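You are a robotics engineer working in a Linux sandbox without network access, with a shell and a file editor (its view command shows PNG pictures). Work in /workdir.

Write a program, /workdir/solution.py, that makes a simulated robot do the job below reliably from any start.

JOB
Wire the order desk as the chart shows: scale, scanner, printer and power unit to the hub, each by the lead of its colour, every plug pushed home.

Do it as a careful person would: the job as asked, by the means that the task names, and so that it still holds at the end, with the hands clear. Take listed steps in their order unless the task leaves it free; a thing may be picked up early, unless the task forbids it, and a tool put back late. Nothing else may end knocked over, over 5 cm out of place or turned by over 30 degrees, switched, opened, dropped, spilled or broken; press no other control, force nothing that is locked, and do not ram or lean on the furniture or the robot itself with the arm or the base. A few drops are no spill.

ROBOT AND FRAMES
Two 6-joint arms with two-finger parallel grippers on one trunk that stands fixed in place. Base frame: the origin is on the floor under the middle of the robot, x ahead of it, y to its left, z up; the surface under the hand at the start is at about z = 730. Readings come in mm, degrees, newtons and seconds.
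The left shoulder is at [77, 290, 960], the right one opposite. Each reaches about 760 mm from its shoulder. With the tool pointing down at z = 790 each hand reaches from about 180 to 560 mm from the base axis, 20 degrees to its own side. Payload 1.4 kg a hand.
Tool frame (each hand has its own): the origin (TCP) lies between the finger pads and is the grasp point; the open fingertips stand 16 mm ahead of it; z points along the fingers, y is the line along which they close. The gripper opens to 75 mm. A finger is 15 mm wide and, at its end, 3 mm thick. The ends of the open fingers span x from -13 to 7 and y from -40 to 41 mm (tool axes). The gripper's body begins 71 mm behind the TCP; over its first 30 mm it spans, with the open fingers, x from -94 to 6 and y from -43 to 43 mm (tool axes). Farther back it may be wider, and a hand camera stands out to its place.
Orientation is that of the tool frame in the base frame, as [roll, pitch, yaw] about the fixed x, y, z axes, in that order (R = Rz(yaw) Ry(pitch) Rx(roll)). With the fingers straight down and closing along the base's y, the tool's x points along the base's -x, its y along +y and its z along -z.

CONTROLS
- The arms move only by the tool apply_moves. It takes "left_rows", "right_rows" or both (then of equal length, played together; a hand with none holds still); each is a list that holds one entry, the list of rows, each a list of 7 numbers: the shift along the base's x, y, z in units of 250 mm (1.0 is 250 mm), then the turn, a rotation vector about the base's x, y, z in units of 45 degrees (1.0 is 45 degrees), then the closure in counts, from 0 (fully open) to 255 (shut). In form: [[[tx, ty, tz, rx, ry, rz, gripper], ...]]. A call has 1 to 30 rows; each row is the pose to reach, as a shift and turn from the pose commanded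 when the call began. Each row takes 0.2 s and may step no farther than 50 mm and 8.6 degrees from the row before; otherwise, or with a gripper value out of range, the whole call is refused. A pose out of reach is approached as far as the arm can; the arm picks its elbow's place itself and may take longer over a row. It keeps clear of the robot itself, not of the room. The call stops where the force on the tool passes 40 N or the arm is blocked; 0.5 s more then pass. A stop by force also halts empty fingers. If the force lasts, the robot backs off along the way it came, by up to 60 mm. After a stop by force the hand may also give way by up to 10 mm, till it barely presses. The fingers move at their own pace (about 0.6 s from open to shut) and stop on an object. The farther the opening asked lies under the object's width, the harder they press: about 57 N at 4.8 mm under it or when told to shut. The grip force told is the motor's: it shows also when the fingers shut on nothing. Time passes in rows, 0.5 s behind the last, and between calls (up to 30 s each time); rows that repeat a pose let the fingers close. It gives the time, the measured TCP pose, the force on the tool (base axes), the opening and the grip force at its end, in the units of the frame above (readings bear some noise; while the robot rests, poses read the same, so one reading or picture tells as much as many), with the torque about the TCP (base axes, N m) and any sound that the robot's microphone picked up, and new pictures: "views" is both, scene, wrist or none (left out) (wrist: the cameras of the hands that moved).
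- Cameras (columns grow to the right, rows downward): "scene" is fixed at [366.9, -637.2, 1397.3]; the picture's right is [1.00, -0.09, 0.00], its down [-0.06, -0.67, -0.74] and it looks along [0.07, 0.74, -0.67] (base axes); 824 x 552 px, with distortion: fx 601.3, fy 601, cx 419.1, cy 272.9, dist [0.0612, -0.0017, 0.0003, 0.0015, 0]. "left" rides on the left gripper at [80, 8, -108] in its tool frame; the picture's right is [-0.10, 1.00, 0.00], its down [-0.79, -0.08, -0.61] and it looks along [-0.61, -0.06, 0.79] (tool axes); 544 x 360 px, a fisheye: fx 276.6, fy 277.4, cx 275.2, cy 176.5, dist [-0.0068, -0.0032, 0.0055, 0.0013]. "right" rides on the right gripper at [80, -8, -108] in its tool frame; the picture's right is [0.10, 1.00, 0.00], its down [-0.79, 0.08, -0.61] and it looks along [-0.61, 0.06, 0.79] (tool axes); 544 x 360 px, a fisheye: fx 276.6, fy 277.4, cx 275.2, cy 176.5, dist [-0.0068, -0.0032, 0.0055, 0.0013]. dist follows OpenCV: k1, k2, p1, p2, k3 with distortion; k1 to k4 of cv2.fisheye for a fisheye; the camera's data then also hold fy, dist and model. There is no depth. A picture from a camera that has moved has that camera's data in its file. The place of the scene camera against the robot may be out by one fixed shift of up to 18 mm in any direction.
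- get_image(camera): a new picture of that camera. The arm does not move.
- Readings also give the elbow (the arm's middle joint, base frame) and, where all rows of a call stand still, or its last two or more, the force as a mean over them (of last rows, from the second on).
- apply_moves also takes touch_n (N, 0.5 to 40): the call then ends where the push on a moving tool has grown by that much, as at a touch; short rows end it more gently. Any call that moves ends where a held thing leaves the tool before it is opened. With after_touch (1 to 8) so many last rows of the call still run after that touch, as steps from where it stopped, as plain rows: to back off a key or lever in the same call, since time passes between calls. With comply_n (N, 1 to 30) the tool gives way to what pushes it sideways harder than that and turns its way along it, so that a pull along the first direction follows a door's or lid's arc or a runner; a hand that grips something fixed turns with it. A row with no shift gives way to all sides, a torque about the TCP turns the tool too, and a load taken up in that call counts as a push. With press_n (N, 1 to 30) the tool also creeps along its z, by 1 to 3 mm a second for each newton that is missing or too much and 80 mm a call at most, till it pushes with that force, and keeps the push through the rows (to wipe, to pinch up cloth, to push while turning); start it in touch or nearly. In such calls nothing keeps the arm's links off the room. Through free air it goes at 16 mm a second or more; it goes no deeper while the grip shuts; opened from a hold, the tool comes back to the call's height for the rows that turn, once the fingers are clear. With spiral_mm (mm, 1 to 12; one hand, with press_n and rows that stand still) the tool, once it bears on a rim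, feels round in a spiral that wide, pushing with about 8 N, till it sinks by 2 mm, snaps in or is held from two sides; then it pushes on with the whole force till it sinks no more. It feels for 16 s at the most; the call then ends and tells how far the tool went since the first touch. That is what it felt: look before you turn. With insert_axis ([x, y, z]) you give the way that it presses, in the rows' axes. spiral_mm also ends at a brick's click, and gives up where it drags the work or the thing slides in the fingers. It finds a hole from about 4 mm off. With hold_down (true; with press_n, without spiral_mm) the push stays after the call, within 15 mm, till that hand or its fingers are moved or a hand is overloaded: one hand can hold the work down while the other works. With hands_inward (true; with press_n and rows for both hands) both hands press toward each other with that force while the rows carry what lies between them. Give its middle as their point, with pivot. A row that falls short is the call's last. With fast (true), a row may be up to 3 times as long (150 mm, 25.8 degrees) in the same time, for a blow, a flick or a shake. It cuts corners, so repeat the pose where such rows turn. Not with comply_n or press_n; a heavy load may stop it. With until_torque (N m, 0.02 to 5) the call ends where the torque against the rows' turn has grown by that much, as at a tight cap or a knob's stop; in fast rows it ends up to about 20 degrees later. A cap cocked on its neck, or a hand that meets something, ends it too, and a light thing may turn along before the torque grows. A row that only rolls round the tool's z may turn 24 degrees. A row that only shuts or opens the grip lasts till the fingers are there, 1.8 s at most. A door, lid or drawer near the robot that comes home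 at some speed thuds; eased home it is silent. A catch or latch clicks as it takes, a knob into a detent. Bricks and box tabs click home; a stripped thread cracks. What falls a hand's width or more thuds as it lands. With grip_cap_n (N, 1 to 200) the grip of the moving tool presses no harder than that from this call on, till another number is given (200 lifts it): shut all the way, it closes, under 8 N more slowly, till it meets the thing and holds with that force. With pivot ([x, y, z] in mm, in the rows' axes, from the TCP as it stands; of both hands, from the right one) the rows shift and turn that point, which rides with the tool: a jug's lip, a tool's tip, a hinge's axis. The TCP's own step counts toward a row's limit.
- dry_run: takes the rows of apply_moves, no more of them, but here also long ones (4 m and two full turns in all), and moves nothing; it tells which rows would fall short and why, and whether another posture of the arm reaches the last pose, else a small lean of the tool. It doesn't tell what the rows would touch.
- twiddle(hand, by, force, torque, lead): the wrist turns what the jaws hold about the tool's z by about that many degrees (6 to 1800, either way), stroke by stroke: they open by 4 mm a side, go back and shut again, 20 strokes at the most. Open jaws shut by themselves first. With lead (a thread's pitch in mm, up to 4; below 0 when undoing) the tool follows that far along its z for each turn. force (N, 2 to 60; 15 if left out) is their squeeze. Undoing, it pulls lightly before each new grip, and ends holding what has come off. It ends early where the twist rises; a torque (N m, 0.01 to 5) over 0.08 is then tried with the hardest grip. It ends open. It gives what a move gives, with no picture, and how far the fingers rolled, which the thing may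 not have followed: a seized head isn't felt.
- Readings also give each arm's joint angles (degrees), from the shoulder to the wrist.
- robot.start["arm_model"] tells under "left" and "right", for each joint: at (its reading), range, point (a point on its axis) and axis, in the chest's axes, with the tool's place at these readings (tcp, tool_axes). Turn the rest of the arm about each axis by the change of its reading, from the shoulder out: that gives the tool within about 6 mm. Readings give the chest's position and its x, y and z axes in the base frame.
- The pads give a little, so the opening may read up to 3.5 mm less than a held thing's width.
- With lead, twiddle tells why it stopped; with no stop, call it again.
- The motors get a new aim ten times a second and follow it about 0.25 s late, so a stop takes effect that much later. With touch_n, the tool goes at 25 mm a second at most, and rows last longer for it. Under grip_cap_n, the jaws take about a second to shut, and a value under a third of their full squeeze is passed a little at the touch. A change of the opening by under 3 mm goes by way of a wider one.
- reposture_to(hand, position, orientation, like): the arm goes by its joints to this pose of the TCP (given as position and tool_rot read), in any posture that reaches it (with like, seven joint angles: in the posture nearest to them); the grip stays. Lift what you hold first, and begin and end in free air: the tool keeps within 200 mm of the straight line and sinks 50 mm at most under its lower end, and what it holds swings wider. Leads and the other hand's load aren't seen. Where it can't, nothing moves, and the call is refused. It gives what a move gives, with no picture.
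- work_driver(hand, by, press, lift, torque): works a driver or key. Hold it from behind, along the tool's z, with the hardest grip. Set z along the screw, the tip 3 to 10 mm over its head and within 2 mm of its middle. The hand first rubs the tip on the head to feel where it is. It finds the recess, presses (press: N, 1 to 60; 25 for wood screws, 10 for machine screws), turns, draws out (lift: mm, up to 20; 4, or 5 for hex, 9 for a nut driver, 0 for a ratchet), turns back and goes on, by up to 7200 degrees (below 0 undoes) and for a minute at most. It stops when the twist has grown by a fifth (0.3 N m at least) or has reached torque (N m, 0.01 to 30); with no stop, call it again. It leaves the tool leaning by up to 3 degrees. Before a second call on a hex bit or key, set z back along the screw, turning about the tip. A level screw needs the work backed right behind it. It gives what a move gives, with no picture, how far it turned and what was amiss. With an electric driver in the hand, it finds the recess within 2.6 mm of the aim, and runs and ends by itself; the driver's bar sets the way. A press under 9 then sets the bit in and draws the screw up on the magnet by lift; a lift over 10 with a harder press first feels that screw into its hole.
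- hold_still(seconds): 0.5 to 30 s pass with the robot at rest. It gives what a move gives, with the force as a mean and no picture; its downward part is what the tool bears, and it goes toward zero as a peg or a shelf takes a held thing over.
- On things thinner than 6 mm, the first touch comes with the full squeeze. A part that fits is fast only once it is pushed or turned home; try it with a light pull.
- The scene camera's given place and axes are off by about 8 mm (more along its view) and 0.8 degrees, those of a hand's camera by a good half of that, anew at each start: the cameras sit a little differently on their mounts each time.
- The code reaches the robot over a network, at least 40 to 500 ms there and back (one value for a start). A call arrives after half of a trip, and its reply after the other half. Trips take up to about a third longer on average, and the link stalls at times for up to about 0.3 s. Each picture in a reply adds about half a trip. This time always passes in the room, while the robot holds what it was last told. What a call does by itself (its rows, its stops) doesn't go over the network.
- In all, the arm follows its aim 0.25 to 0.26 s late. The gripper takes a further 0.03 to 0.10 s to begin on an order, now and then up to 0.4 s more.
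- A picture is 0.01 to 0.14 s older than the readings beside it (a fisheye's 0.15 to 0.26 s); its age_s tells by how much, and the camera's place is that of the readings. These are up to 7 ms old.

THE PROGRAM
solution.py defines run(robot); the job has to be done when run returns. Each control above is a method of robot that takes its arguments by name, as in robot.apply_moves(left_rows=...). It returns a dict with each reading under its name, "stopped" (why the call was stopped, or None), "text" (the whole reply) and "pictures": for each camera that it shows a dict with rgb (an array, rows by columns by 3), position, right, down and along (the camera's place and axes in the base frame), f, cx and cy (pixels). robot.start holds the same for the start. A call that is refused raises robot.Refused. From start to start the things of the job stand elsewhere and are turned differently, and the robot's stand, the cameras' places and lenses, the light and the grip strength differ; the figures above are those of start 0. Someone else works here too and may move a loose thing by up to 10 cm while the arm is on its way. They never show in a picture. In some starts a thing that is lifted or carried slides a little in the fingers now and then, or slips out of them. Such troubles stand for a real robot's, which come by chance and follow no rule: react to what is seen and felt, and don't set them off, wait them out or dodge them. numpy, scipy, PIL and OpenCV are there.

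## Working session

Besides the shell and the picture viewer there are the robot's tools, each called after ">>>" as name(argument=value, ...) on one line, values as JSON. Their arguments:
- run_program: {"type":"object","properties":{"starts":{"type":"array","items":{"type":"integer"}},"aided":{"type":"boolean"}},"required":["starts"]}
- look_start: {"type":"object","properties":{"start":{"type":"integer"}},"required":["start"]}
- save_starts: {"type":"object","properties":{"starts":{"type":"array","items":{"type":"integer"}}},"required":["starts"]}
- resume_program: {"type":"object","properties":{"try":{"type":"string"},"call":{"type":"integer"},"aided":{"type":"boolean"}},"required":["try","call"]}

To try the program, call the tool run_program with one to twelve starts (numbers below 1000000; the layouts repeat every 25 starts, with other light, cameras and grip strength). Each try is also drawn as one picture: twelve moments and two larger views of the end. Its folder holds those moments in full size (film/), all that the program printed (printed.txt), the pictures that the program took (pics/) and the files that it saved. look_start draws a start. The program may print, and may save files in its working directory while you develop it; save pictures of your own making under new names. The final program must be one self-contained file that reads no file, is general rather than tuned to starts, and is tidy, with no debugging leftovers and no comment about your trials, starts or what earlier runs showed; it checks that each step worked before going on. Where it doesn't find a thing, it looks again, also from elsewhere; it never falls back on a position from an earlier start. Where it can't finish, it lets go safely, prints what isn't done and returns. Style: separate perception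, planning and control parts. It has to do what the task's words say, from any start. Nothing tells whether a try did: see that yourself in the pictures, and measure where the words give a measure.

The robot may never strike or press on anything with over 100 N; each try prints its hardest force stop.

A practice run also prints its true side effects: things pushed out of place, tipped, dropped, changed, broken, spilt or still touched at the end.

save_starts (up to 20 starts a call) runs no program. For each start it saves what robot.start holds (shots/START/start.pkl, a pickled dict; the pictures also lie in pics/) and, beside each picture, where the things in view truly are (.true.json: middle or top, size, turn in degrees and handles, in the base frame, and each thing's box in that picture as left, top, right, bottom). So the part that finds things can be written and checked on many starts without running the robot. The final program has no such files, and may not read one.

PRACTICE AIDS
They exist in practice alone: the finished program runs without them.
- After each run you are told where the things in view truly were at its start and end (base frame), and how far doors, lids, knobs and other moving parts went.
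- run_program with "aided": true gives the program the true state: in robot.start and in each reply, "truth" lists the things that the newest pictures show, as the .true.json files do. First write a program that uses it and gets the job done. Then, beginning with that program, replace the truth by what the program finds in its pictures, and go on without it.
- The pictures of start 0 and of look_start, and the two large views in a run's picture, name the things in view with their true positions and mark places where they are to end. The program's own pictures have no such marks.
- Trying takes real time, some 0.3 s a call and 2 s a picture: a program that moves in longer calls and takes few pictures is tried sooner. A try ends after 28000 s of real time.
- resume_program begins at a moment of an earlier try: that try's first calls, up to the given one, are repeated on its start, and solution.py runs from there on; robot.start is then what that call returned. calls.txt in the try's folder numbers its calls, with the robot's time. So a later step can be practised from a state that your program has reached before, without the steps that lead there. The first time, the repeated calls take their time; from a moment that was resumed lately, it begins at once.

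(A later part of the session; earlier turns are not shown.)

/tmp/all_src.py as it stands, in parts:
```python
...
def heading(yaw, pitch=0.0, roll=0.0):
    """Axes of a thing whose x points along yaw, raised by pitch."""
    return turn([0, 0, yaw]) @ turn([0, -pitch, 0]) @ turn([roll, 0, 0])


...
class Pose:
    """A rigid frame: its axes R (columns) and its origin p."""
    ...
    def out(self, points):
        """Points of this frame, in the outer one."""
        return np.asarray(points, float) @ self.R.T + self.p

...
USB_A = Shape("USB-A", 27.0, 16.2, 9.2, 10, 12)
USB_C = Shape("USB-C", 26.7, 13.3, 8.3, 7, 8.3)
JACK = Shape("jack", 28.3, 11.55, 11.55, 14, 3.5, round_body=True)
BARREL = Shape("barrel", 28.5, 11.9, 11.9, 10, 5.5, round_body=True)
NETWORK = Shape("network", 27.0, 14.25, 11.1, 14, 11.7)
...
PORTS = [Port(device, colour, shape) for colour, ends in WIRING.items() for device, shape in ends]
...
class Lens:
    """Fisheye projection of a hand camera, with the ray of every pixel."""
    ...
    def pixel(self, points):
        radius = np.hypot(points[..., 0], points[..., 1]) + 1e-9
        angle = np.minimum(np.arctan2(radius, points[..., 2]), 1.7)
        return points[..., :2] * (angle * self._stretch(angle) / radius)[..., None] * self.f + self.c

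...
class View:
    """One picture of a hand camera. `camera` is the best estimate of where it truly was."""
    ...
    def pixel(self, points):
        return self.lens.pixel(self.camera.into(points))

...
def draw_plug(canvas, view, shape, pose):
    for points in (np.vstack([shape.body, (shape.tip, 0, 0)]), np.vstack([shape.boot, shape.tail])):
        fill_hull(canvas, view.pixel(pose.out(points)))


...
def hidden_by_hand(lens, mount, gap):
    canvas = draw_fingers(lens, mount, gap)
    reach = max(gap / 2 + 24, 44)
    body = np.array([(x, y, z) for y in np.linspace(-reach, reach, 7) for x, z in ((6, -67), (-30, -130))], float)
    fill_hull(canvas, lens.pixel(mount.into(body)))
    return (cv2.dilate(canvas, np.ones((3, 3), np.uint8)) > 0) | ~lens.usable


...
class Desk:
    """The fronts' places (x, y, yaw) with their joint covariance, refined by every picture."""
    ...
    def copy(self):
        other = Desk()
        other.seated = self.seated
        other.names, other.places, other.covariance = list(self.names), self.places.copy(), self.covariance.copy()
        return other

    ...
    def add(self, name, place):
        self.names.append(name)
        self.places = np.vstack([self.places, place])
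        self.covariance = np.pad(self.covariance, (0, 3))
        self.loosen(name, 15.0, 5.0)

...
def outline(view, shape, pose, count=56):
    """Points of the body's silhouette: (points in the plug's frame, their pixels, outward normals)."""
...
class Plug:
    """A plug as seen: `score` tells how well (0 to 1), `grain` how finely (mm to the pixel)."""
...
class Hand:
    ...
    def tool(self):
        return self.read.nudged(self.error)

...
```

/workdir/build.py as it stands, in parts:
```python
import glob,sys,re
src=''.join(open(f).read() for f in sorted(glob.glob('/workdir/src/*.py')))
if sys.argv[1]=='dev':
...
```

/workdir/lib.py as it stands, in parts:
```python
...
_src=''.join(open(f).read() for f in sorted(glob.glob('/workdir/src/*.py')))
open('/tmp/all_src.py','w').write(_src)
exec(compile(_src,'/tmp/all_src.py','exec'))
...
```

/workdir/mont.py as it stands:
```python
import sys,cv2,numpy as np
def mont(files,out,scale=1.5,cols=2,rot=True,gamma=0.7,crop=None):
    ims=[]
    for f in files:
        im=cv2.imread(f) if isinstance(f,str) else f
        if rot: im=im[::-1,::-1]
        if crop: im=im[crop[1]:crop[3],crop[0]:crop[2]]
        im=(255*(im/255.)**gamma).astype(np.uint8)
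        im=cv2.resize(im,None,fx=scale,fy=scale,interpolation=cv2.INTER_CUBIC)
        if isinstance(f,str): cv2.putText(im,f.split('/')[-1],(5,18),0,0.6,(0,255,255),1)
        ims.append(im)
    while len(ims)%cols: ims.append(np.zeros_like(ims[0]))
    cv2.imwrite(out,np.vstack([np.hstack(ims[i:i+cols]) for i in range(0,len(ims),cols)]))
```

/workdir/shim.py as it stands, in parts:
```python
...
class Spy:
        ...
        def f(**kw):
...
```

```bash
cd /workdir; for s in 0 1 14 19; do echo == $s; grep -E '^(STEP|SETBACK|ENTERED|HOME|SEAT )' runs/013_start$s/log.txt | cut -c1-130 | awk '/^STEP/{printf "\n"} {printf "%s ; ", $0}' | sed 's/  */ /g' | cut -c1-330 | head -22; done
```

```text
== 0

STEP #17 t=26 real=44 white hub right tilt 42 cost 0.1 [492. 58. 736.] yaw -8 ; SETBACK the plug is out of reach ; 
STEP #28 t=44 real=71 blue printer right tilt 42 cost 0.2 [ 439. -283. 736.] yaw -10 ; ENTERED right network [ 2.04 -0.55 0.91] ; HOME blue printer right [-0.01 -0.29 0.25] yaw -0.0 pitch -1.5 roll 0.5 ; SEAT b/pri [ 0.2 -0.4 1. ] 0.88 ; 
STEP #54 t=86 real=145 red hub left tilt 46 cost 0.2 [427. 95. 735.] yaw -13 ; ENTERED left USB-A [1.91 0.25 1.04] ; HOME red hub left [-1.19 -0.2 0.76] yaw -0.3 pitch 0.7 roll 0.6 ; SEAT r/hub [-0.7 -0.2 1.3] 0.94 ; 
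STEP #82 t=128 real=222 red scanner left tilt 50 cost -0.7 [470. 186. 736.] yaw 15 ; ENTERED left jack [ 1.42 -0.11 -1.1 ] ; HOME red scanner left [-0.71 -0.35 -0.01] yaw -0.1 pitch -0.2 roll -0.3 ; SEAT r/sca [ 0.6 -0.1 1. ] 0.98 ; 
STEP #110 t=171 real=309 yellow scale left tilt 42 cost 0.3 [499. 416. 734.] yaw -2 ; SETBACK the arm was stopped on its way ; 
STEP #132 t=203 real=368 blue hub left tilt 42 cost 0.5 [ 466. -101. 736.] yaw -42 ; ENTERED left network [2.21 0.09 0.6 ] ; HOME blue hub left [-0.83 -0.04 0.73] yaw 0.0 pitch -0.6 roll 0.1 ; SEAT b/hub [-2.4 -0.3 2.1] 0.92 ; 
STEP #165 t=255 real=462 white power right tilt 42 cost 0.1 [480. -14. 736.] yaw -8 ; ENTERED right barrel [ 2.62 -1.82 1.53] ; HOME white power right [3.86 0.28 0.04] yaw 0.1 pitch -0.1 roll 0.4 ; SEAT w/pow [ 4. -0. 0.2] 0.87 ; 
STEP #192 t=295 real=536 yellow scale left tilt 42 cost 2.5 [499. 290. 734.] yaw 17 ; SETBACK the plug does not go in ; 
STEP #248 t=371 real=694 yellow hub right tilt 50 cost 3.5 [490. 222. 735.] yaw 76 ; SETBACK the plug is not where it was seen ; 
STEP #259 t=392 real=724 white hub left tilt 42 cost 3.6 [492. 50. 736.] yaw 32 ; SETBACK the plug is out of reach ; 
STEP #267 t=404 real=742 yellow hub left tilt 46 cost 3.4 [490. 222. 735.] yaw 76 ; SETBACK the plug is out of reach ; 
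STEP #278 t=423 real=767 yellow scale left tilt 20 cost 4.1 [504. 265. 734.] yaw 14 RELAY [514. 268. 735.] ; 
STEP #299 t=452 real=811 yellow scale left tilt 42 cost 5.0 [501. 267. 734.] yaw 15 ; SETBACK the arm was stopped on its way ; 
STEP #319 t=480 real=859 yellow hub right tilt 50 cost 5.8 [490. 222. 735.] yaw 76 ; SETBACK the plug is not where it was seen ; 
STEP #330 t=502 real=889 white hub right tilt 42 cost 5.7 [492. 50. 736.] yaw 32 ; SETBACK the plug is not where it was seen ; 
STEP #339 t=516 real=909 white hub left tilt 42 cost 5.1 [493. 50. 736.] yaw 33 ; SETBACK the plug is out of reach ; 
STEP #347 t=529 real=926 white hub left tilt 35 cost 5.7 [492. 49. 736.] yaw 33 RELAY [469. -19. 736.] ; SETBACK the plug is out of reach ; 
STEP #355 t=541 real=942 white hub right tilt 35 cost 5.2 [492. 50. 736.] yaw 33 RELAY [469. -19. 736.] ; SETBACK the fingers do not hold the plug ; 
STEP #370 t=564 real=979 white hub right tilt 42 cost 4.7 [492. 50. 736.] yaw 34 ; SETBACK the plug is not where it was seen ; 
STEP #380 t=580 real=998 white hub left tilt 42 cost 5.6 [492. 50. 736.] yaw 34 ; SETBACK the plug is out of reach ; 
STEP #388 t=592 real=1014 yellow hub left tilt 46 cost 6.0 [490. 222. 735.] yaw 76 ; SETBACK the plug is not where it was seen ; 
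== 1

STEP #13 t=19 real=30 red scanner left tilt 50 cost 0.8 [406. -50. 736.] yaw -18 ; SETBACK the plug does not go in ; 
STEP #189 t=347 real=722 white hub right tilt 42 cost 0.7 [387. -11. 736.] yaw 8 ; SETBACK the plug is out of reach ; 
STEP #200 t=362 real=744 blue printer right tilt 42 cost 1.0 [ 379. -382. 736.] yaw 4 ; SETBACK the plug is out of reach ; 
STEP #206 t=370 real=754 yellow hub right tilt 42 cost 1.2 [343. 141. 735.] yaw 0 ; SETBACK the plug is out of reach ; 
STEP #215 t=383 real=775 red hub left tilt 46 cost 1.3 [371. -89. 735.] yaw -30 ; ENTERED left USB-A [ 4.28 0.61 -0.17] ; HOME red hub left [2.33 0.88 0.11] yaw -0.2 pitch -0.5 roll -0.2 ; SEAT r/hub [2.8 0.2 0.5] 0.90 ; 
STEP #255 t=440 real=877 yellow scale left tilt 42 cost 1.4 [346. 317. 734.] yaw -0 ; ENTERED left USB-C [ 1.89 -0.07 1.27] ; HOME yellow scale left [ 3.13 -0.73 0.15] yaw 0.1 pitch -0.1 roll 0.2 ; SEAT y/sca [ 1.5 -0.4 0.6] 0.89 ; 
STEP #280 t=475 real=943 white power right tilt 42 cost 2.4 [409. -74. 736.] yaw 7 ; ENTERED right barrel [ 2.77 -0.98 -2.71] ; HOME white power right [2.84 0.5 0.29] yaw -1.0 pitch 1.0 roll -0.4 ; SEAT w/pow [2.7 0.1 0.5] 0.98 ; 
STEP #311 t=519 real=1009 white hub right tilt 42 cost 2.2 [374. -33. 736.] yaw 43 ; ENTERED right barrel [ 2.49 0.16 -0.89] ; HOME white hub right [3.44 0.34 0.2 ] yaw 0.4 pitch 0.4 roll -0.4 ; SEAT w/hub [ 2.9 -0.1 0.6] 0.96 ; 
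STEP #341 t=559 real=1073 blue hub right tilt 42 cost 2.9 [ 353. -207. 736.] yaw 8 ; SETBACK the plug is out of reach ; 
STEP #349 t=568 real=1085 blue printer right tilt 42 cost 3.4 [ 379. -382. 736.] yaw 5 ; SETBACK the plug is out of reach ; 
STEP #355 t=574 real=1094 blue printer right tilt 20 cost 4.1 [ 379. -382. 736.] yaw 5 RELAY [ 402. -279. 736.] ; 
STEP #374 t=598 real=1130 yellow hub left tilt 42 cost 4.3 [348. 125. 735.] yaw 28 ; ENTERED left USB-A [2.49 0.78 0.67] ; HOME yellow hub left [ 1.43 -0.15 0.75] yaw -0.0 pitch 0.0 roll 1.1 ; SEAT y/hub [0.8 0.1 1.2] 0.92 ; 
STEP #401 t=632 real=1194 red scanner right tilt 50 cost 1.4 [359. 103. 736.] yaw 27 ; SETBACK the plug is out of reach ; 
STEP #412 t=649 real=1214 red scanner left tilt 50 cost 2.0 [358. 103. 736.] yaw 27 ; ENTERED left jack [ 1.24 0.48 -1.29] ; HOME red scanner left [-0.16 0.03 0.57] yaw 0.6 pitch 0.2 roll 0.2 ; SEAT r/sca [-0.3 0.2 1.4] 0.93 ; 
STEP #439 t=685 real=1281 blue printer right tilt 42 cost 6.0 [ 386. -281. 736.] yaw 22 ; SETBACK the plug is out of reach ; 
STEP #451 t=700 real=1303 blue hub left tilt 42 cost 6.6 [ 352. -202. 736.] yaw -15 ; SETBACK the plug is out of reach ; 
STEP #460 t=711 real=1321 blue printer right tilt 20 cost 6.8 [ 386. -281. 736.] yaw 21 RELAY [ 401. -279. 736.] ; 
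STEP #479 t=734 real=1360 blue hub right tilt 42 cost 7.9 [ 351. -203. 736.] yaw -15 ; SETBACK the plug is not where it was seen ; 
STEP #490 t=748 real=1380 blue hub left tilt 42 cost 8.3 [ 351. -202. 736.] yaw -16 ; SETBACK the plug is out of reach ; 
STEP #499 t=760 real=1397 blue printer right tilt 42 cost 8.5 [ 385. -282. 736.] yaw 19 ; ENTERED right network [ 3.03 -1.84 -1.05] ; HOME blue printer right [ 1.23 -0.81 0.19] yaw 0.3 pitch 0.2 roll -0.2 ; SEAT b/pri [-1.8 -0.6 1.3] 0.82 ; 
STEP #522 t=789 real=1453 blue hub right tilt 20 cost 8.2 [ 352. -202. 736.] yaw -18 RELAY [367. -74. 736.] ; 
== 14

STEP #23 t=38 real=60 red hub left tilt 46 cost 0.1 [387. 5. 735.] yaw -5 ; ENTERED left USB-A [2.79 0.86 0.49] ; HOME red hub left [ 0.06 -0.56 0.63] yaw -0.2 pitch 0.7 roll 0.5 ; SEAT r/hub [ 1.6 -0.2 0.4] 1.00 ; 
STEP #51 t=79 real=133 red scanner left tilt 50 cost -0.4 [411. 94. 736.] yaw 25 ; ENTERED left jack [ 2.83 -0.81 -0.97] ; HOME red scanner left [ 1.42 -1.34 -0.95] yaw -0.8 pitch -0.4 roll -0.0 ; SEAT r/sca [-0. -0.2 0.7] 0.96 ; 
STEP #80 t=118 real=209 white hub right tilt 42 cost 0.3 [391. -48. 736.] yaw 20 ; ENTERED right barrel [ 4.04 0.54 -1.77] ; HOME white hub right [3.23 0.25 0.19] yaw 0.1 pitch 0.9 roll 0.2 ; SEAT w/hub [ 2.1 -0.1 0.9] 0.87 ; 
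STEP #109 t=157 real=283 yellow hub right tilt 42 cost 0.1 [394. 136. 735.] yaw 7 ; SETBACK the plug is out of reach ; 
STEP #118 t=170 real=309 yellow hub left tilt 42 cost 0.2 [394. 136. 735.] yaw 7 ; ENTERED left USB-A [2.02 0.41 0.18] ; HOME yellow hub left [-0.29 -0.81 0.62] yaw -0.2 pitch 0.5 roll 0.6 ; SEAT y/hub [-3.7 -0.2 2.3] 0.77 ; 
STEP #148 t=210 real=392 yellow scale left tilt 42 cost 0.3 [373. 265. 734.] yaw 65 ; ENTERED left USB-C [ 2.01 0.29 -0.12] ; HOME yellow scale left [ 1.78 -0.48 -0.27] yaw -0.1 pitch 0.4 roll 0.1 ; SEAT y/sca [ 3.5 -0.5 -0.5] 0.98 ; 
STEP #170 t=241 real=456 blue hub right tilt 42 cost 0.4 [ 426. -202. 736.] yaw -17 ; ENTERED right network [ 1.49 -0.67 0.69] ; HOME blue hub right [-1.71 -0.24 0.69] yaw 0.1 pitch -0.4 roll -0.1 ; SEAT b/hub [-2. -0.4 1.5] 0.98 ; 
STEP #203 t=287 real=542 blue printer right tilt 42 cost 0.0 [ 375. -357. 736.] yaw -56 ; ENTERED right network [ 0.78 -0.89 -1.28] ; HOME blue printer right [-1.24 -0.21 0.14] yaw -0.0 pitch -0.7 roll 0.5 ; SEAT b/pri [-0.1 -0.3 0.8] 0.86 ; 
STEP #228 t=321 real=608 white power right tilt 42 cost 3.0 [ 449. -125. 736.] yaw 37 ; SETBACK the plug is not seen in the fingers ; 
STEP #265 t=374 real=715 white power right tilt 42 cost 1.7 [448. -92. 736.] yaw 14 ; SETBACK the plug does not go in ; 
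STEP #413 t=639 real=1190 white power right tilt 20 cost 3.1 [ 422. -158. 736.] yaw 6 RELAY [ 396. -193. 736.] ; 
STEP #436 t=668 real=1237 white power left tilt 50 cost 3.5 [ 402. -177. 736.] yaw 3 ; SETBACK the plug is out of reach ; 
STEP #445 t=679 real=1254 white power left tilt 35 cost 4.1 [ 402. -177. 736.] yaw 3 RELAY [ 416. -168. 736.] ; SETBACK the plug is out of reach ; 
STEP #454 t=690 real=1272 white power right tilt 42 cost 4.3 [ 403. -177. 736.] yaw 3 ; ENTERED right barrel [ 2.73 -0.12 -0.19] ; HOME white power right [4.42 0.41 0.07] yaw -0.1 pitch 0.5 roll 0.4 ; SEAT w/pow [3. 0.1 0.6] 0.89 ; 
== 19

STEP #13 t=22 real=36 white hub right tilt 42 cost 0.3 [452. -82. 736.] yaw -4 ; ENTERED right barrel [ 2.46 -0.02 -0.13] ; HOME white hub right [ 4.35 0.47 -0.07] yaw 0.2 pitch -0.7 roll -0.3 ; SEAT w/hub [3.7 0. 0.3] 0.85 ; 
STEP #43 t=68 real=117 red hub left tilt 46 cost 0.2 [377. 3. 735.] yaw 11 ; ENTERED left USB-A [2.34 2.26 0.6 ] ; HOME red hub left [ 2.35 -0.37 0.53] yaw 0.1 pitch -0.6 roll 1.0 ; SEAT r/hub [1.4 0.2 0.9] 0.98 ; 
STEP #71 t=111 real=195 yellow hub right tilt 42 cost 0.1 [412. 136. 735.] yaw 7 ; SETBACK the plug is out of reach ; 
STEP #81 t=127 real=218 yellow hub left tilt 42 cost 0.2 [412. 136. 735.] yaw 7 ; ENTERED left USB-A [ 2. 1.83 -0.43] ; HOME yellow hub left [ 1.89 -0.52 0.57] yaw 0.1 pitch -0.1 roll 0.9 ; SEAT y/hub [ 0.8 -0.2 1.2] 0.88 ; 
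STEP #115 t=180 real=336 yellow scale left tilt 42 cost -0.0 [388. 264. 734.] yaw 61 ; ENTERED left USB-C [4.11 2.66 0.2 ] ; HOME yellow scale left [ 1.83 -1.3 -0.08] yaw -0.4 pitch 0.6 roll 0.1 ; SEAT y/sca [ 1.2 -0.6 0. ] 0.92 ; 
STEP #150 t=240 real=455 white power right tilt 42 cost 0.4 [ 446. -159. 736.] yaw 13 ; ENTERED right barrel [ 1.62 0.45 -0.7 ] ; HOME white power right [ 5.05 0.46 -0.1 ] yaw -0.4 pitch 0.1 roll -0.1 ; SEAT w/pow [3.5 0.1 0.4] 0.85 ; 
STEP #181 t=286 real=534 red scanner left tilt 50 cost 0.7 [377. 99. 736.] yaw 46 ; SETBACK the plug does not go in ; 
STEP #253 t=420 real=807 blue hub right tilt 42 cost 1.0 [ 415. -209. 736.] yaw 6 ; ENTERED right network [ 2.35 -0.66 -1.51] ; HOME blue hub right [1.62 0.19 0.43] yaw 0.3 pitch -0.4 roll -0.7 ; SEAT b/hub [-0.6 -0.4 1.6] 0.90 ; 
STEP #284 t=467 real=897 red scanner right tilt 50 cost 1.3 [423. 97. 736.] yaw 21 ; SETBACK the plug is out of reach ; 
STEP #292 t=481 real=914 blue printer right tilt 42 cost 1.5 [ 416. -343. 736.] yaw -44 ; ENTERED right network [ 2.71 -0.25 -0.23] ; HOME blue printer right [2.29 0.44 0.26] yaw -0.0 pitch 0.4 roll -0.1 ; SEAT b/pri [ 0.2 -0.1 0.9] 0.83 ; 
STEP #316 t=515 real=974 red scanner left tilt 50 cost 1.9 [423. 97. 736.] yaw 21 ; SETBACK the plug is out of reach ; 
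STEP #322 t=522 real=983 red scanner left tilt 20 cost 3.5 [423. 97. 736.] yaw 21 RELAY [420. 112. 736.] ; 
STEP #339 t=544 real=1020 red scanner right tilt 20 cost 3.3 [410. 114. 736.] yaw 19 RELAY [419. 87. 736.] ; SETBACK the plug is out of reach ; 
STEP #342 t=547 real=1024 red scanner right tilt 50 cost 3.7 [410. 114. 736.] yaw 19 ; SETBACK the plug is out of reach ; 
STEP #345 t=549 real=1028 red scanner left tilt 50 cost 4.3 [410. 114. 736.] yaw 19 ; SETBACK the plug is out of reach ; 
STEP #351 t=557 real=1038 red scanner left tilt 20 cost 5.8 [410. 114. 736.] yaw 19 RELAY [419. 87. 736.] ; 
STEP #368 t=579 real=1076 red scanner right tilt 20 cost 5.6 [409. 91. 736.] yaw 8 RELAY [419. 87. 736.] ; SETBACK the plug is out of reach ; 
STEP #371 t=581 real=1080 red scanner right tilt 50 cost 6.0 [410. 91. 736.] yaw 8 ; SETBACK the plug is out of reach ; 
STEP #374 t=584 real=1084 red scanner left tilt 50 cost 6.6 [409. 91. 736.] yaw 8 ; ENTERED left jack [3.91 0.4 0.65] ; HOME red scanner left [-1.03 -1.68 0.27] yaw -0.2 pitch -0.0 roll 0.4 ; SEAT r/sca [-0.3 -0. 1. ] 0.94 ; 
```

```bash
cd /workdir; grep -h "fall short" runs/013_start*/log.txt | sed 's/.*(row [0-9]*: //; s/;.*//' | sort | uniq -c; grep -h -B3 "SETBACK the plug is out" runs/013_start1/log.txt | grep short | head -4 | cut -c1-200; echo; awk '/^STEP #13 /,/^SETBACK/' runs/013_start1/log.txt | grep -v '^    #' | cut -c1-140 | head -60
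```

```text
      1 joint 4 at its end (1 is at the shoulder)
      2 joint 4, 6 at its end (1 is at the shoulder)
     10 joint 6 at its end (1 is at the shoulder)
      2 the arm can't take that pose from this posture
     19 the arm would meet the other arm
    #194 right hand would fall short: row 1, 2 (row 1: joint 6 at its end (1 is at the shoulder); short by 8.0 mm and 44.0 degrees; no clear posture reaches the last pose from here)
    #204 right hand would fall short: row 1, 2 (row 1: joint 6 at its end (1 is at the shoulder); short by 10.0 mm and 56.0 degrees; no clear posture reaches the last pose from here)
    #207 right hand would fall short: row 1, 2 (row 1: the arm would meet the other arm; short by 39.0 mm and 2.0 degrees; no clear posture reaches the last pose from here; it does with the tool turne
    #345 right hand would fall short: row 1, 2 (row 1: joint 6 at its end (1 is at the shoulder); short by 13.0 mm and 74.0 degrees; no clear posture reaches the last pose from here)

STEP #13 t=19 real=30 red scanner left tilt 50 cost 0.8 [406. -50. 736.] yaw -18 
   look #17 l {'hub': 22, 'scanner': 13, 'power': 9} [-0.43 -0.63  0.02 -1.03  2.06  1.1 ]
  sight [('jack', np.float32(0.84), array([-1.33, -0.06,  0.48]))]
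  down [ 1.   -0.59  0.82] pitch 0.1
   look #22 l {'hub': 10, 'scanner': 10, 'power': 6} [-0.39 -0.83 -0.26 -1.99  1.42  1.48]
  load gap 10.4 tight 0.73 [10.1 -1.7 -1.8] [-0.   1.2 -0. ] loose 0.76 [12.  -1.7 -2. ] [-0.1  1.   0.3]
   look #25 l {'hub': 38, 'scanner': 6, 'power': 9, 'scale': 17} [-0.63 -1.1  -0.15 -2.52 -0.14  2.37]
  load gap 10.4 tight 0.75 [-0.9  0.4  0.6] [-0.  -2.4  0.3] loose 0.78 [-9.6  0.9  1.2] [ 0.1 -1.6 -0.7]
   look #27 l {'hub': 38, 'scanner': 3, 'power': 9, 'scale': 20} [-0.55 -1.11 -0.16 -2.39  0.07  3.08]
  load gap 10.4 tight 0.69 [0.1 0.1 0.2] [0.  0.3 0.4] loose 0.72 [-8.8  0.7  1. ] [ 0.   0.9 -0.8]
  before [-6.76 -0.48  0.43] room 11.5
  touch [0. 0.] [ 4.94  0.31 -0.77] promise 0.77
   try [11.78 -0.46  4.54]
   home [12.36  0.28  4.37] False
   rock [19.88  0.46  2.48] False
   relaxed [21.16 -0.88  0.09]
  touch [-0.2  0.4] [ 3.74 -0.38  0.63] promise 0.96
   try [12.01 -1.75  6.61]
   home [12.12 -1.    6.81] False
   rock [12.09 -0.67  5.84] False
   relaxed [12.65 -0.02 -2.31]
  touch [0.6 0.4] [ 4.72  0.06 -0.55] promise 0.76
   try [11.91 -0.76  5.31]
   home [12.6   0.01  4.63] False
   rock [19.74  0.44  2.23] False
   relaxed [21.09 -1.93 -0.01]
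  touch [0.6 0.8] [4.23 1.92 0.75] promise 0.38
   try [12.19  0.74  6.72]
   home [20.74  0.26  2.1 ] False
   rock [24.71 -0.43 -0.34] False
   relaxed [24.71 -0.43 -0.34]
  touch [0.6 0.8] [5.81 2.62 1.69] promise 0.04
   try [12.07  2.63  6.96]
   home [12.34  3.12  3.89] False
   rock [12.24  2.99  3.8 ] False
   relaxed [11.99  0.29 -1.5 ]
  touch [0.6 0.8] [4.69 1.71 0.3 ] promise 0.40
   try [12.12  1.67  7.42]
   home [12.41  2.35  6.41] False
   rock [12.27  2.48  6.26] False
   relaxed [12.85  0.54 -0.57]
   look #64 l {'hub': 38, 'scanner': 3, 'power': 8, 'scale': 19} [-0.51 -1.09  0.05 -1.74  1.28  2.89]
  load gap 10.4 tight 0.59 [ 0.2 -0.1  0. ] [-0.   0.2  0. ] loose 0.62 [-8.8  0.4  0.7] [-0.   0.4 -1.4]
  before [-5.11  2.38  1.62] room 12.2
  touch [0.4 1. ] [ 3.52  0.25 -0.7 ] promise 0.43
   try [12.92 -0.99  7.64]
   home [13.32 -0.2   7.12] False
   rock [13.08 -0.12  6.37] False
   relaxed [13.03 -1.13 -0.45]
  touch [0.4 1.2] [ 2.28 -0.71  0.02] promise 0.74
   try [12.93 -1.82  8.24]
   home [13.43 -1.25  7.21] False
   rock [13.1  -0.77  6.25] False
   relaxed [12.12  0.04 -1.03]
  touch [0.4 1.2] [2.08 1.07 0.02] promise 0.44
   try [12.92 -0.76  9.37]
   home [13.29 -0.08  7.46] False
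   rock [12.96 -0.07  5.89] False
   relaxed [15.72  1.01 -0.6 ]
  touch [0.2 1.4] [3.09 1.24 1.12] promise 0.49
```

```bash
cd /workdir; cat > rv.py <<'E'
"""replay helpers: looks of a run"""
import glob,pickle,json
_src=''.join(open(f).read() for f in sorted(glob.glob('/workdir/src/*.py')))
open('/tmp/all_src.py','w').write(_src)
exec(compile(_src,'/tmp/all_src.py','exec'))
np.set_printoptions(precision=2,suppress=True,linewidth=200)
from mont import mont
SH={s.name:s for s in(USB_A,USB_C,JACK,BARREL,NETWORK)}
_L={}
class Run:
    def __init__(s,d):
        s.d=d='/workdir/runs/'+d;s.looks=pickle.load(open(d+'/looks.pkl','rb'))
        fs=[f for f in sorted(glob.glob(d+'/pics/*.png'),key=lambda f:int(f.split('/')[-1].split('_')[0])) if '/000_' not in f and 'scene' not in f]
        s.files=dict(zip([l['n'] for l in s.looks],fs));s.by={l['n']:l for l in s.looks}
        if len(fs)!=len(s.looks): print('count mismatch',d,len(fs),len(s.looks))
    def view(s,n):
        l=s.by[n];f=s.files[n];p=json.load(open(f[:-4]+'.json'));p=p.get('camera',p);p['rgb']=cv2.imread(f)[:,:,::-1].copy()
        k=(p['f'],p['cx'],p['cy'])
        if k not in _L:_L[k]=Lens(p)
        cam=Pose(*l['camera']);mount=Pose(*l['mount'])
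        v=View(_L[k],p,cam@mount.inv,l['gap']);v.camera=cam;v.mount=mount;v.located=l['located'];v.l=l;v.n=n
        h=hidden_by_hand(v.lens,mount,v.gap).astype(np.uint8)
        v.load=l['load'] and Plug(l['load'][0],SH[l['load'][1]],Pose(*l['load'][2]),1,0)
        if v.load: draw_plug(h,v,v.load.shape,v.tool@v.load.pose)
        v.hidden=v.covered=h>0
        D=Desk();D.names=list(l['names']);D.places=l['places'].copy();D.covariance=l['cov'].copy();D.seated={PORTS[i] for i in l['seated']};v.desk=D
        return v
TOT={47:USB_A,44:USB_C,52:JACK,48:BARREL,51:NETWORK}
def true_plugs(T):
    R=[]
    for t in T:
        if t['name'].endswith(' plug') and 'size' in t and int(max(t['size'])) in TOT:
            sh=TOT[int(max(t['size']))];H=heading(t['yaw']+90,90-t.get('tilt',90))
            R.append(Plug(t['name'][:-5],sh,Pose(H,np.array(t['centre'])+H[:,0]*(max(t['size'])/2-sh.tip)),1,0))
    return R
def crop(v,centre,half=(34,34),k=5,poses=(),gamma=.75,text=''):
    c=np.round(centre).astype(int);a=c-half
    M=np.array([[k,0,-a[0]*k],[0,k,-a[1]*k]],float)
    im=cv2.warpAffine((255*(np.clip(v.rgb,0,255)/255)**gamma).astype(np.uint8),M,(2*half[0]*k,2*half[1]*k),flags=cv2.INTER_CUBIC)[:,:,::-1].copy()
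    for (sh,P),col in zip(poses,((0,255,0),(255,0,255),(255,255,0))):
        for px in outline(v,sh,P)[1]: cv2.circle(im,tuple(np.round((px-a)*k).astype(int)),1,col,-1)
    im=im[::-1,::-1].copy();cv2.putText(im,text or str(v.n),(4,14),0,.45,(0,255,255),1);return im
def grid(ims,cols,out='/workdir/v/a.png'):
    ims=list(ims)
    while len(ims)%cols: ims.append(np.zeros_like(ims[0]))
    cv2.imwrite(out,np.vstack([np.hstack(ims[i:i+cols]) for i in range(0,len(ims),cols)]))
E
cat > t1.py <<'E'
from rv import *
ims=[]
for d in('013_start1','013_start19'):
    R=Run(d);prev=None;seen=set()
    for i,l in enumerate(R.looks):
        if l['load'] and not R.looks[i-1]['load'] and R.looks[i+2]['load']:
            k=l['load'][:2]
            if k in seen or (d[-2:]=='19' and k[1] not in('jack','barrel')): continue
            seen.add(k)
            for j in(0,2):
                v=R.view(R.looks[i+j]['n']);P=v.tool@v.load.pose
                ims.append(crop(v,v.pixel(P.out([-13,0,0])),(32,32),4,[(v.load.shape,P)]))
grid(ims,6)
E
python t1.py
```

```text
(no output)
```

View /workdir/v/a.png

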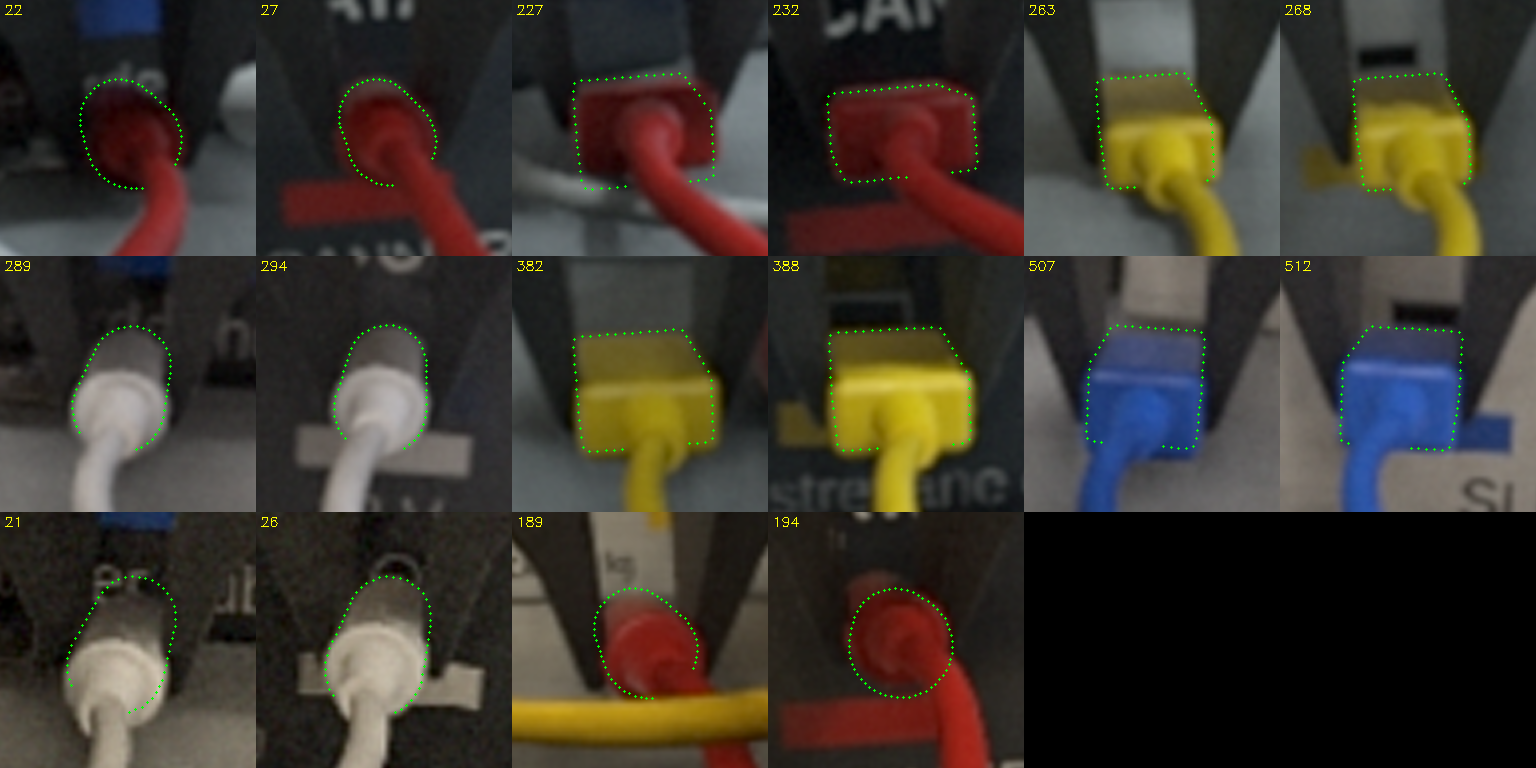

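```bash
cd /workdir && ls && wc -l src/*.py && cat build.py && cat shim.py
```

```text
A.pkl
A_keep.pkl
T.pkl
T0.pkl
__pycache__
ba0.py
ba1.pkl
ba1.py
ba2.py
banks.py
boot.py
build.py
build_t.py
build_t2.py
build_t3.py
cal_plug.py
cal_plug2.py
clean_t.py
dev.py
exp.py
fr.py
fr2.py
fr3.py
fr4.py
geo.py
grip.py
head.py
head2.py
headviews.pkl
inh.py
kin.py
lay.py
lib.py
meas_t.py
mont.py
pics
runs
rv.py
sets.pkl
shim.py
shots
solution.py
src
start0
t1.py
t_find.py
top.py
v
   91 src/a_head.py
   70 src/b_print.py
  129 src/b_things.py
   44 src/b_zarm.py
   82 src/c_view.py
  118 src/d_fronts.py
   67 src/e_hand.py
  180 src/f_desk.py
   88 src/g_plugs.py
  162 src/h_find.py
  160 src/i_plan.py
  128 src/k_hand.py
  307 src/l_job.py
 1626 total
import glob,sys,re
src=''.join(open(f).read() for f in sorted(glob.glob('/workdir/src/*.py')))
if sys.argv[1]=='dev':
    shim=open('/workdir/shim.py').read()
    if len(sys.argv)>2: shim=shim.replace('RESUME = None','RESUME = %r'%sys.argv[2])
    src+=shim
else:
    src=''.join(l for l in src.splitlines(True) if not re.match(r'\s*(note\w*\(|checkpoint\(|robot = Spy|job = resumed)',l))
compile(src,'solution.py','exec')
open('/workdir/solution.py','w').write(src);print(len(src.splitlines()),'lines')


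# ---- dev shim
import pickle, os, time
np.set_printoptions(precision=2, suppress=True, linewidth=220)
_F = None
_S = dict(n=0, t=0, truth=[], looks=[], t0=time.time())
RESUME = None
def note(*a):
    global _F
    if _F is None: _F = open('log.txt', 'w')
    print(*a, file=_F, flush=True)
class Spy:
    def __init__(s, r): s.r = r; s.start = r.start; s.Refused = r.Refused
    def __getattr__(s, k):
        def f(**kw):
            o = getattr(s.r, k)(**kw); _S['n'] += 1
            if 'time_s' in o: _S['t'] = o['time_s']
            if o.get('truth'): _S['truth'] = o['truth']
            if k == 'apply_moves':
                h = 'left' if 'left_rows' in kw else 'right'
                ex = [l for l in o['text'].split('\n') if not l.startswith(('left', 'right', 'chest', 'time', 'stops so'))]
                note('    #%d t=%.0f' % (_S['n'], o['time_s']), h[0], len(kw[h + '_rows'][0]), o[h + '_position'], 'F', o[h + '_contact_force'], 'gap', o[h + '_finger_gap'], ex or '')
            elif k == 'dry_run' and 'short' in o['text']: note('    #%d' % _S['n'], o['text'][:200])
            return o
        return f
def ang(P): return 'yaw %.1f pitch %.1f roll %.1f' % (yaw_of(P.R[:, 0]), pitch_of(P.R[:, 0]), pitch_of(P.R[:, 1]))
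def _p(P): return (P.R, P.p)
def note_look(hand, view, desk):
    note('   look #%d' % _S['n'], hand.side[0], view.located and view.good, hand.error)
    _S['looks'].append(dict(n=_S['n'], side=hand.side, camera=_p(view.camera), mount=_p(hand.mount), read=_p(hand.read), gap=hand.gap, located=view.located,
        names=list(desk.names), places=desk.places.copy(), cov=desk.covariance.copy(), seated=[PORTS.index(p) for p in desk.seated], truth=_S['truth'],
        load=hand.load and (hand.load.colour, hand.load.shape.name, _p(hand.load.pose))))
    pickle.dump(_S['looks'], open('looks.pkl', 'wb'))
def note_load(hand, view, tool, pose, share, slipped, slipped_share):
    d = lambda P: (lambda Q: '%s %s' % (Q.p.round(1), turn_vector(Q.R).round(1)))((tool @ hand.load.pose).inv @ P)
    note('  load gap %.1f' % hand.gap, 'tight %.2f' % share, d(pose), 'loose %.2f' % slipped_share, d(slipped))
def note_step(job, step):
    g = step.grip
    note('STEP #%d t=%.0f real=%.0f' % (_S['n'], _S['t'], time.time() - _S['t0']), step.port.colour, step.port.device, step.side, 'tilt %.0f' % (90 + pitch_of(g.R[:, 2]) if g.R[0, 2] > 0 else -90 - pitch_of(g.R[:, 2])), 'cost %.1f' % step.cost,
         step.plug.middle.round(0), 'yaw %.0f' % yaw_of(step.plug.pose.R[:, 0]), 'RELAY %s' % step.spot.p.round(0) if step.spot is not None else '')
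def note_plugs(job, plugs):
    note('PLUGS', ' '.join('%s/%s(%d,%d|%d|%.2f)' % (q.colour[0], q.device[:3], *p.middle[:2], yaw_of(p.pose.R[:, 0]), p.score) for q, p in plugs.items()), 'missing', [q.colour + q.device for q in job.open_ports if q not in plugs])
    note(' map', job.desk.names, job.desk.places.round(1).tolist())
def note_home(job, hand, port):
    job.check_load(hand)
    Q = job.desk.socket(port).inv @ hand.tool @ hand.load.pose
    note('HOME', port.colour, port.device, hand.side, Q.p, ang(Q))
def _seat(job, view, port):
    S = job.desk.socket(port)
    P, share = fit_plug([view], port.colour, port.shape, S, (0.5, 1, 1, 4, 0.7, 0.7), False, (4, 2))
    return '%s/%s %s %.2f' % (port.colour[0], port.device[:3], S.into(P.p).round(1), share)
def note_seat(job, hand, port): note('SEAT', _seat(job, hand.look(job.desk), port))
def note_all_seats(job, view): note('SEATS', ' | '.join(_seat(job, view, p) for p in PORTS if job.desk.knows(p)))
def _state(o):
    return {k: (('Pose', v.R, v.p) if isinstance(v, Pose) else v) for k, v in vars(o).items() if k not in ('robot', 'lens', 'linkage', 'reply', 'load')}
def checkpoint(job):
    d = job.desk
    pickle.dump(dict(hands={s: _state(h) for s, h in job.hands.items()}, desk=(d.names, d.places, d.covariance, [PORTS.index(p) for p in d.seated]), n=_S['n']), open('ck_%d.pkl' % _S['n'], 'wb'))
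    note('CHECKPOINT', _S['n'])
def resumed(job, robot):
    if RESUME:
        c = pickle.load(open(RESUME, 'rb')); _S['n'] = c['n']
        for s, h in job.hands.items():
            for k, v in c['hands'][s].items(): setattr(h, k, Pose(v[1], v[2]) if isinstance(v, tuple) and v[0] == 'Pose' else v)
        d = job.desk; d.names, d.places, d.covariance = c['desk'][:3]; d.seated.update(PORTS[i] for i in c['desk'][3])
        job.find_bank = lambda: True
    return job
```

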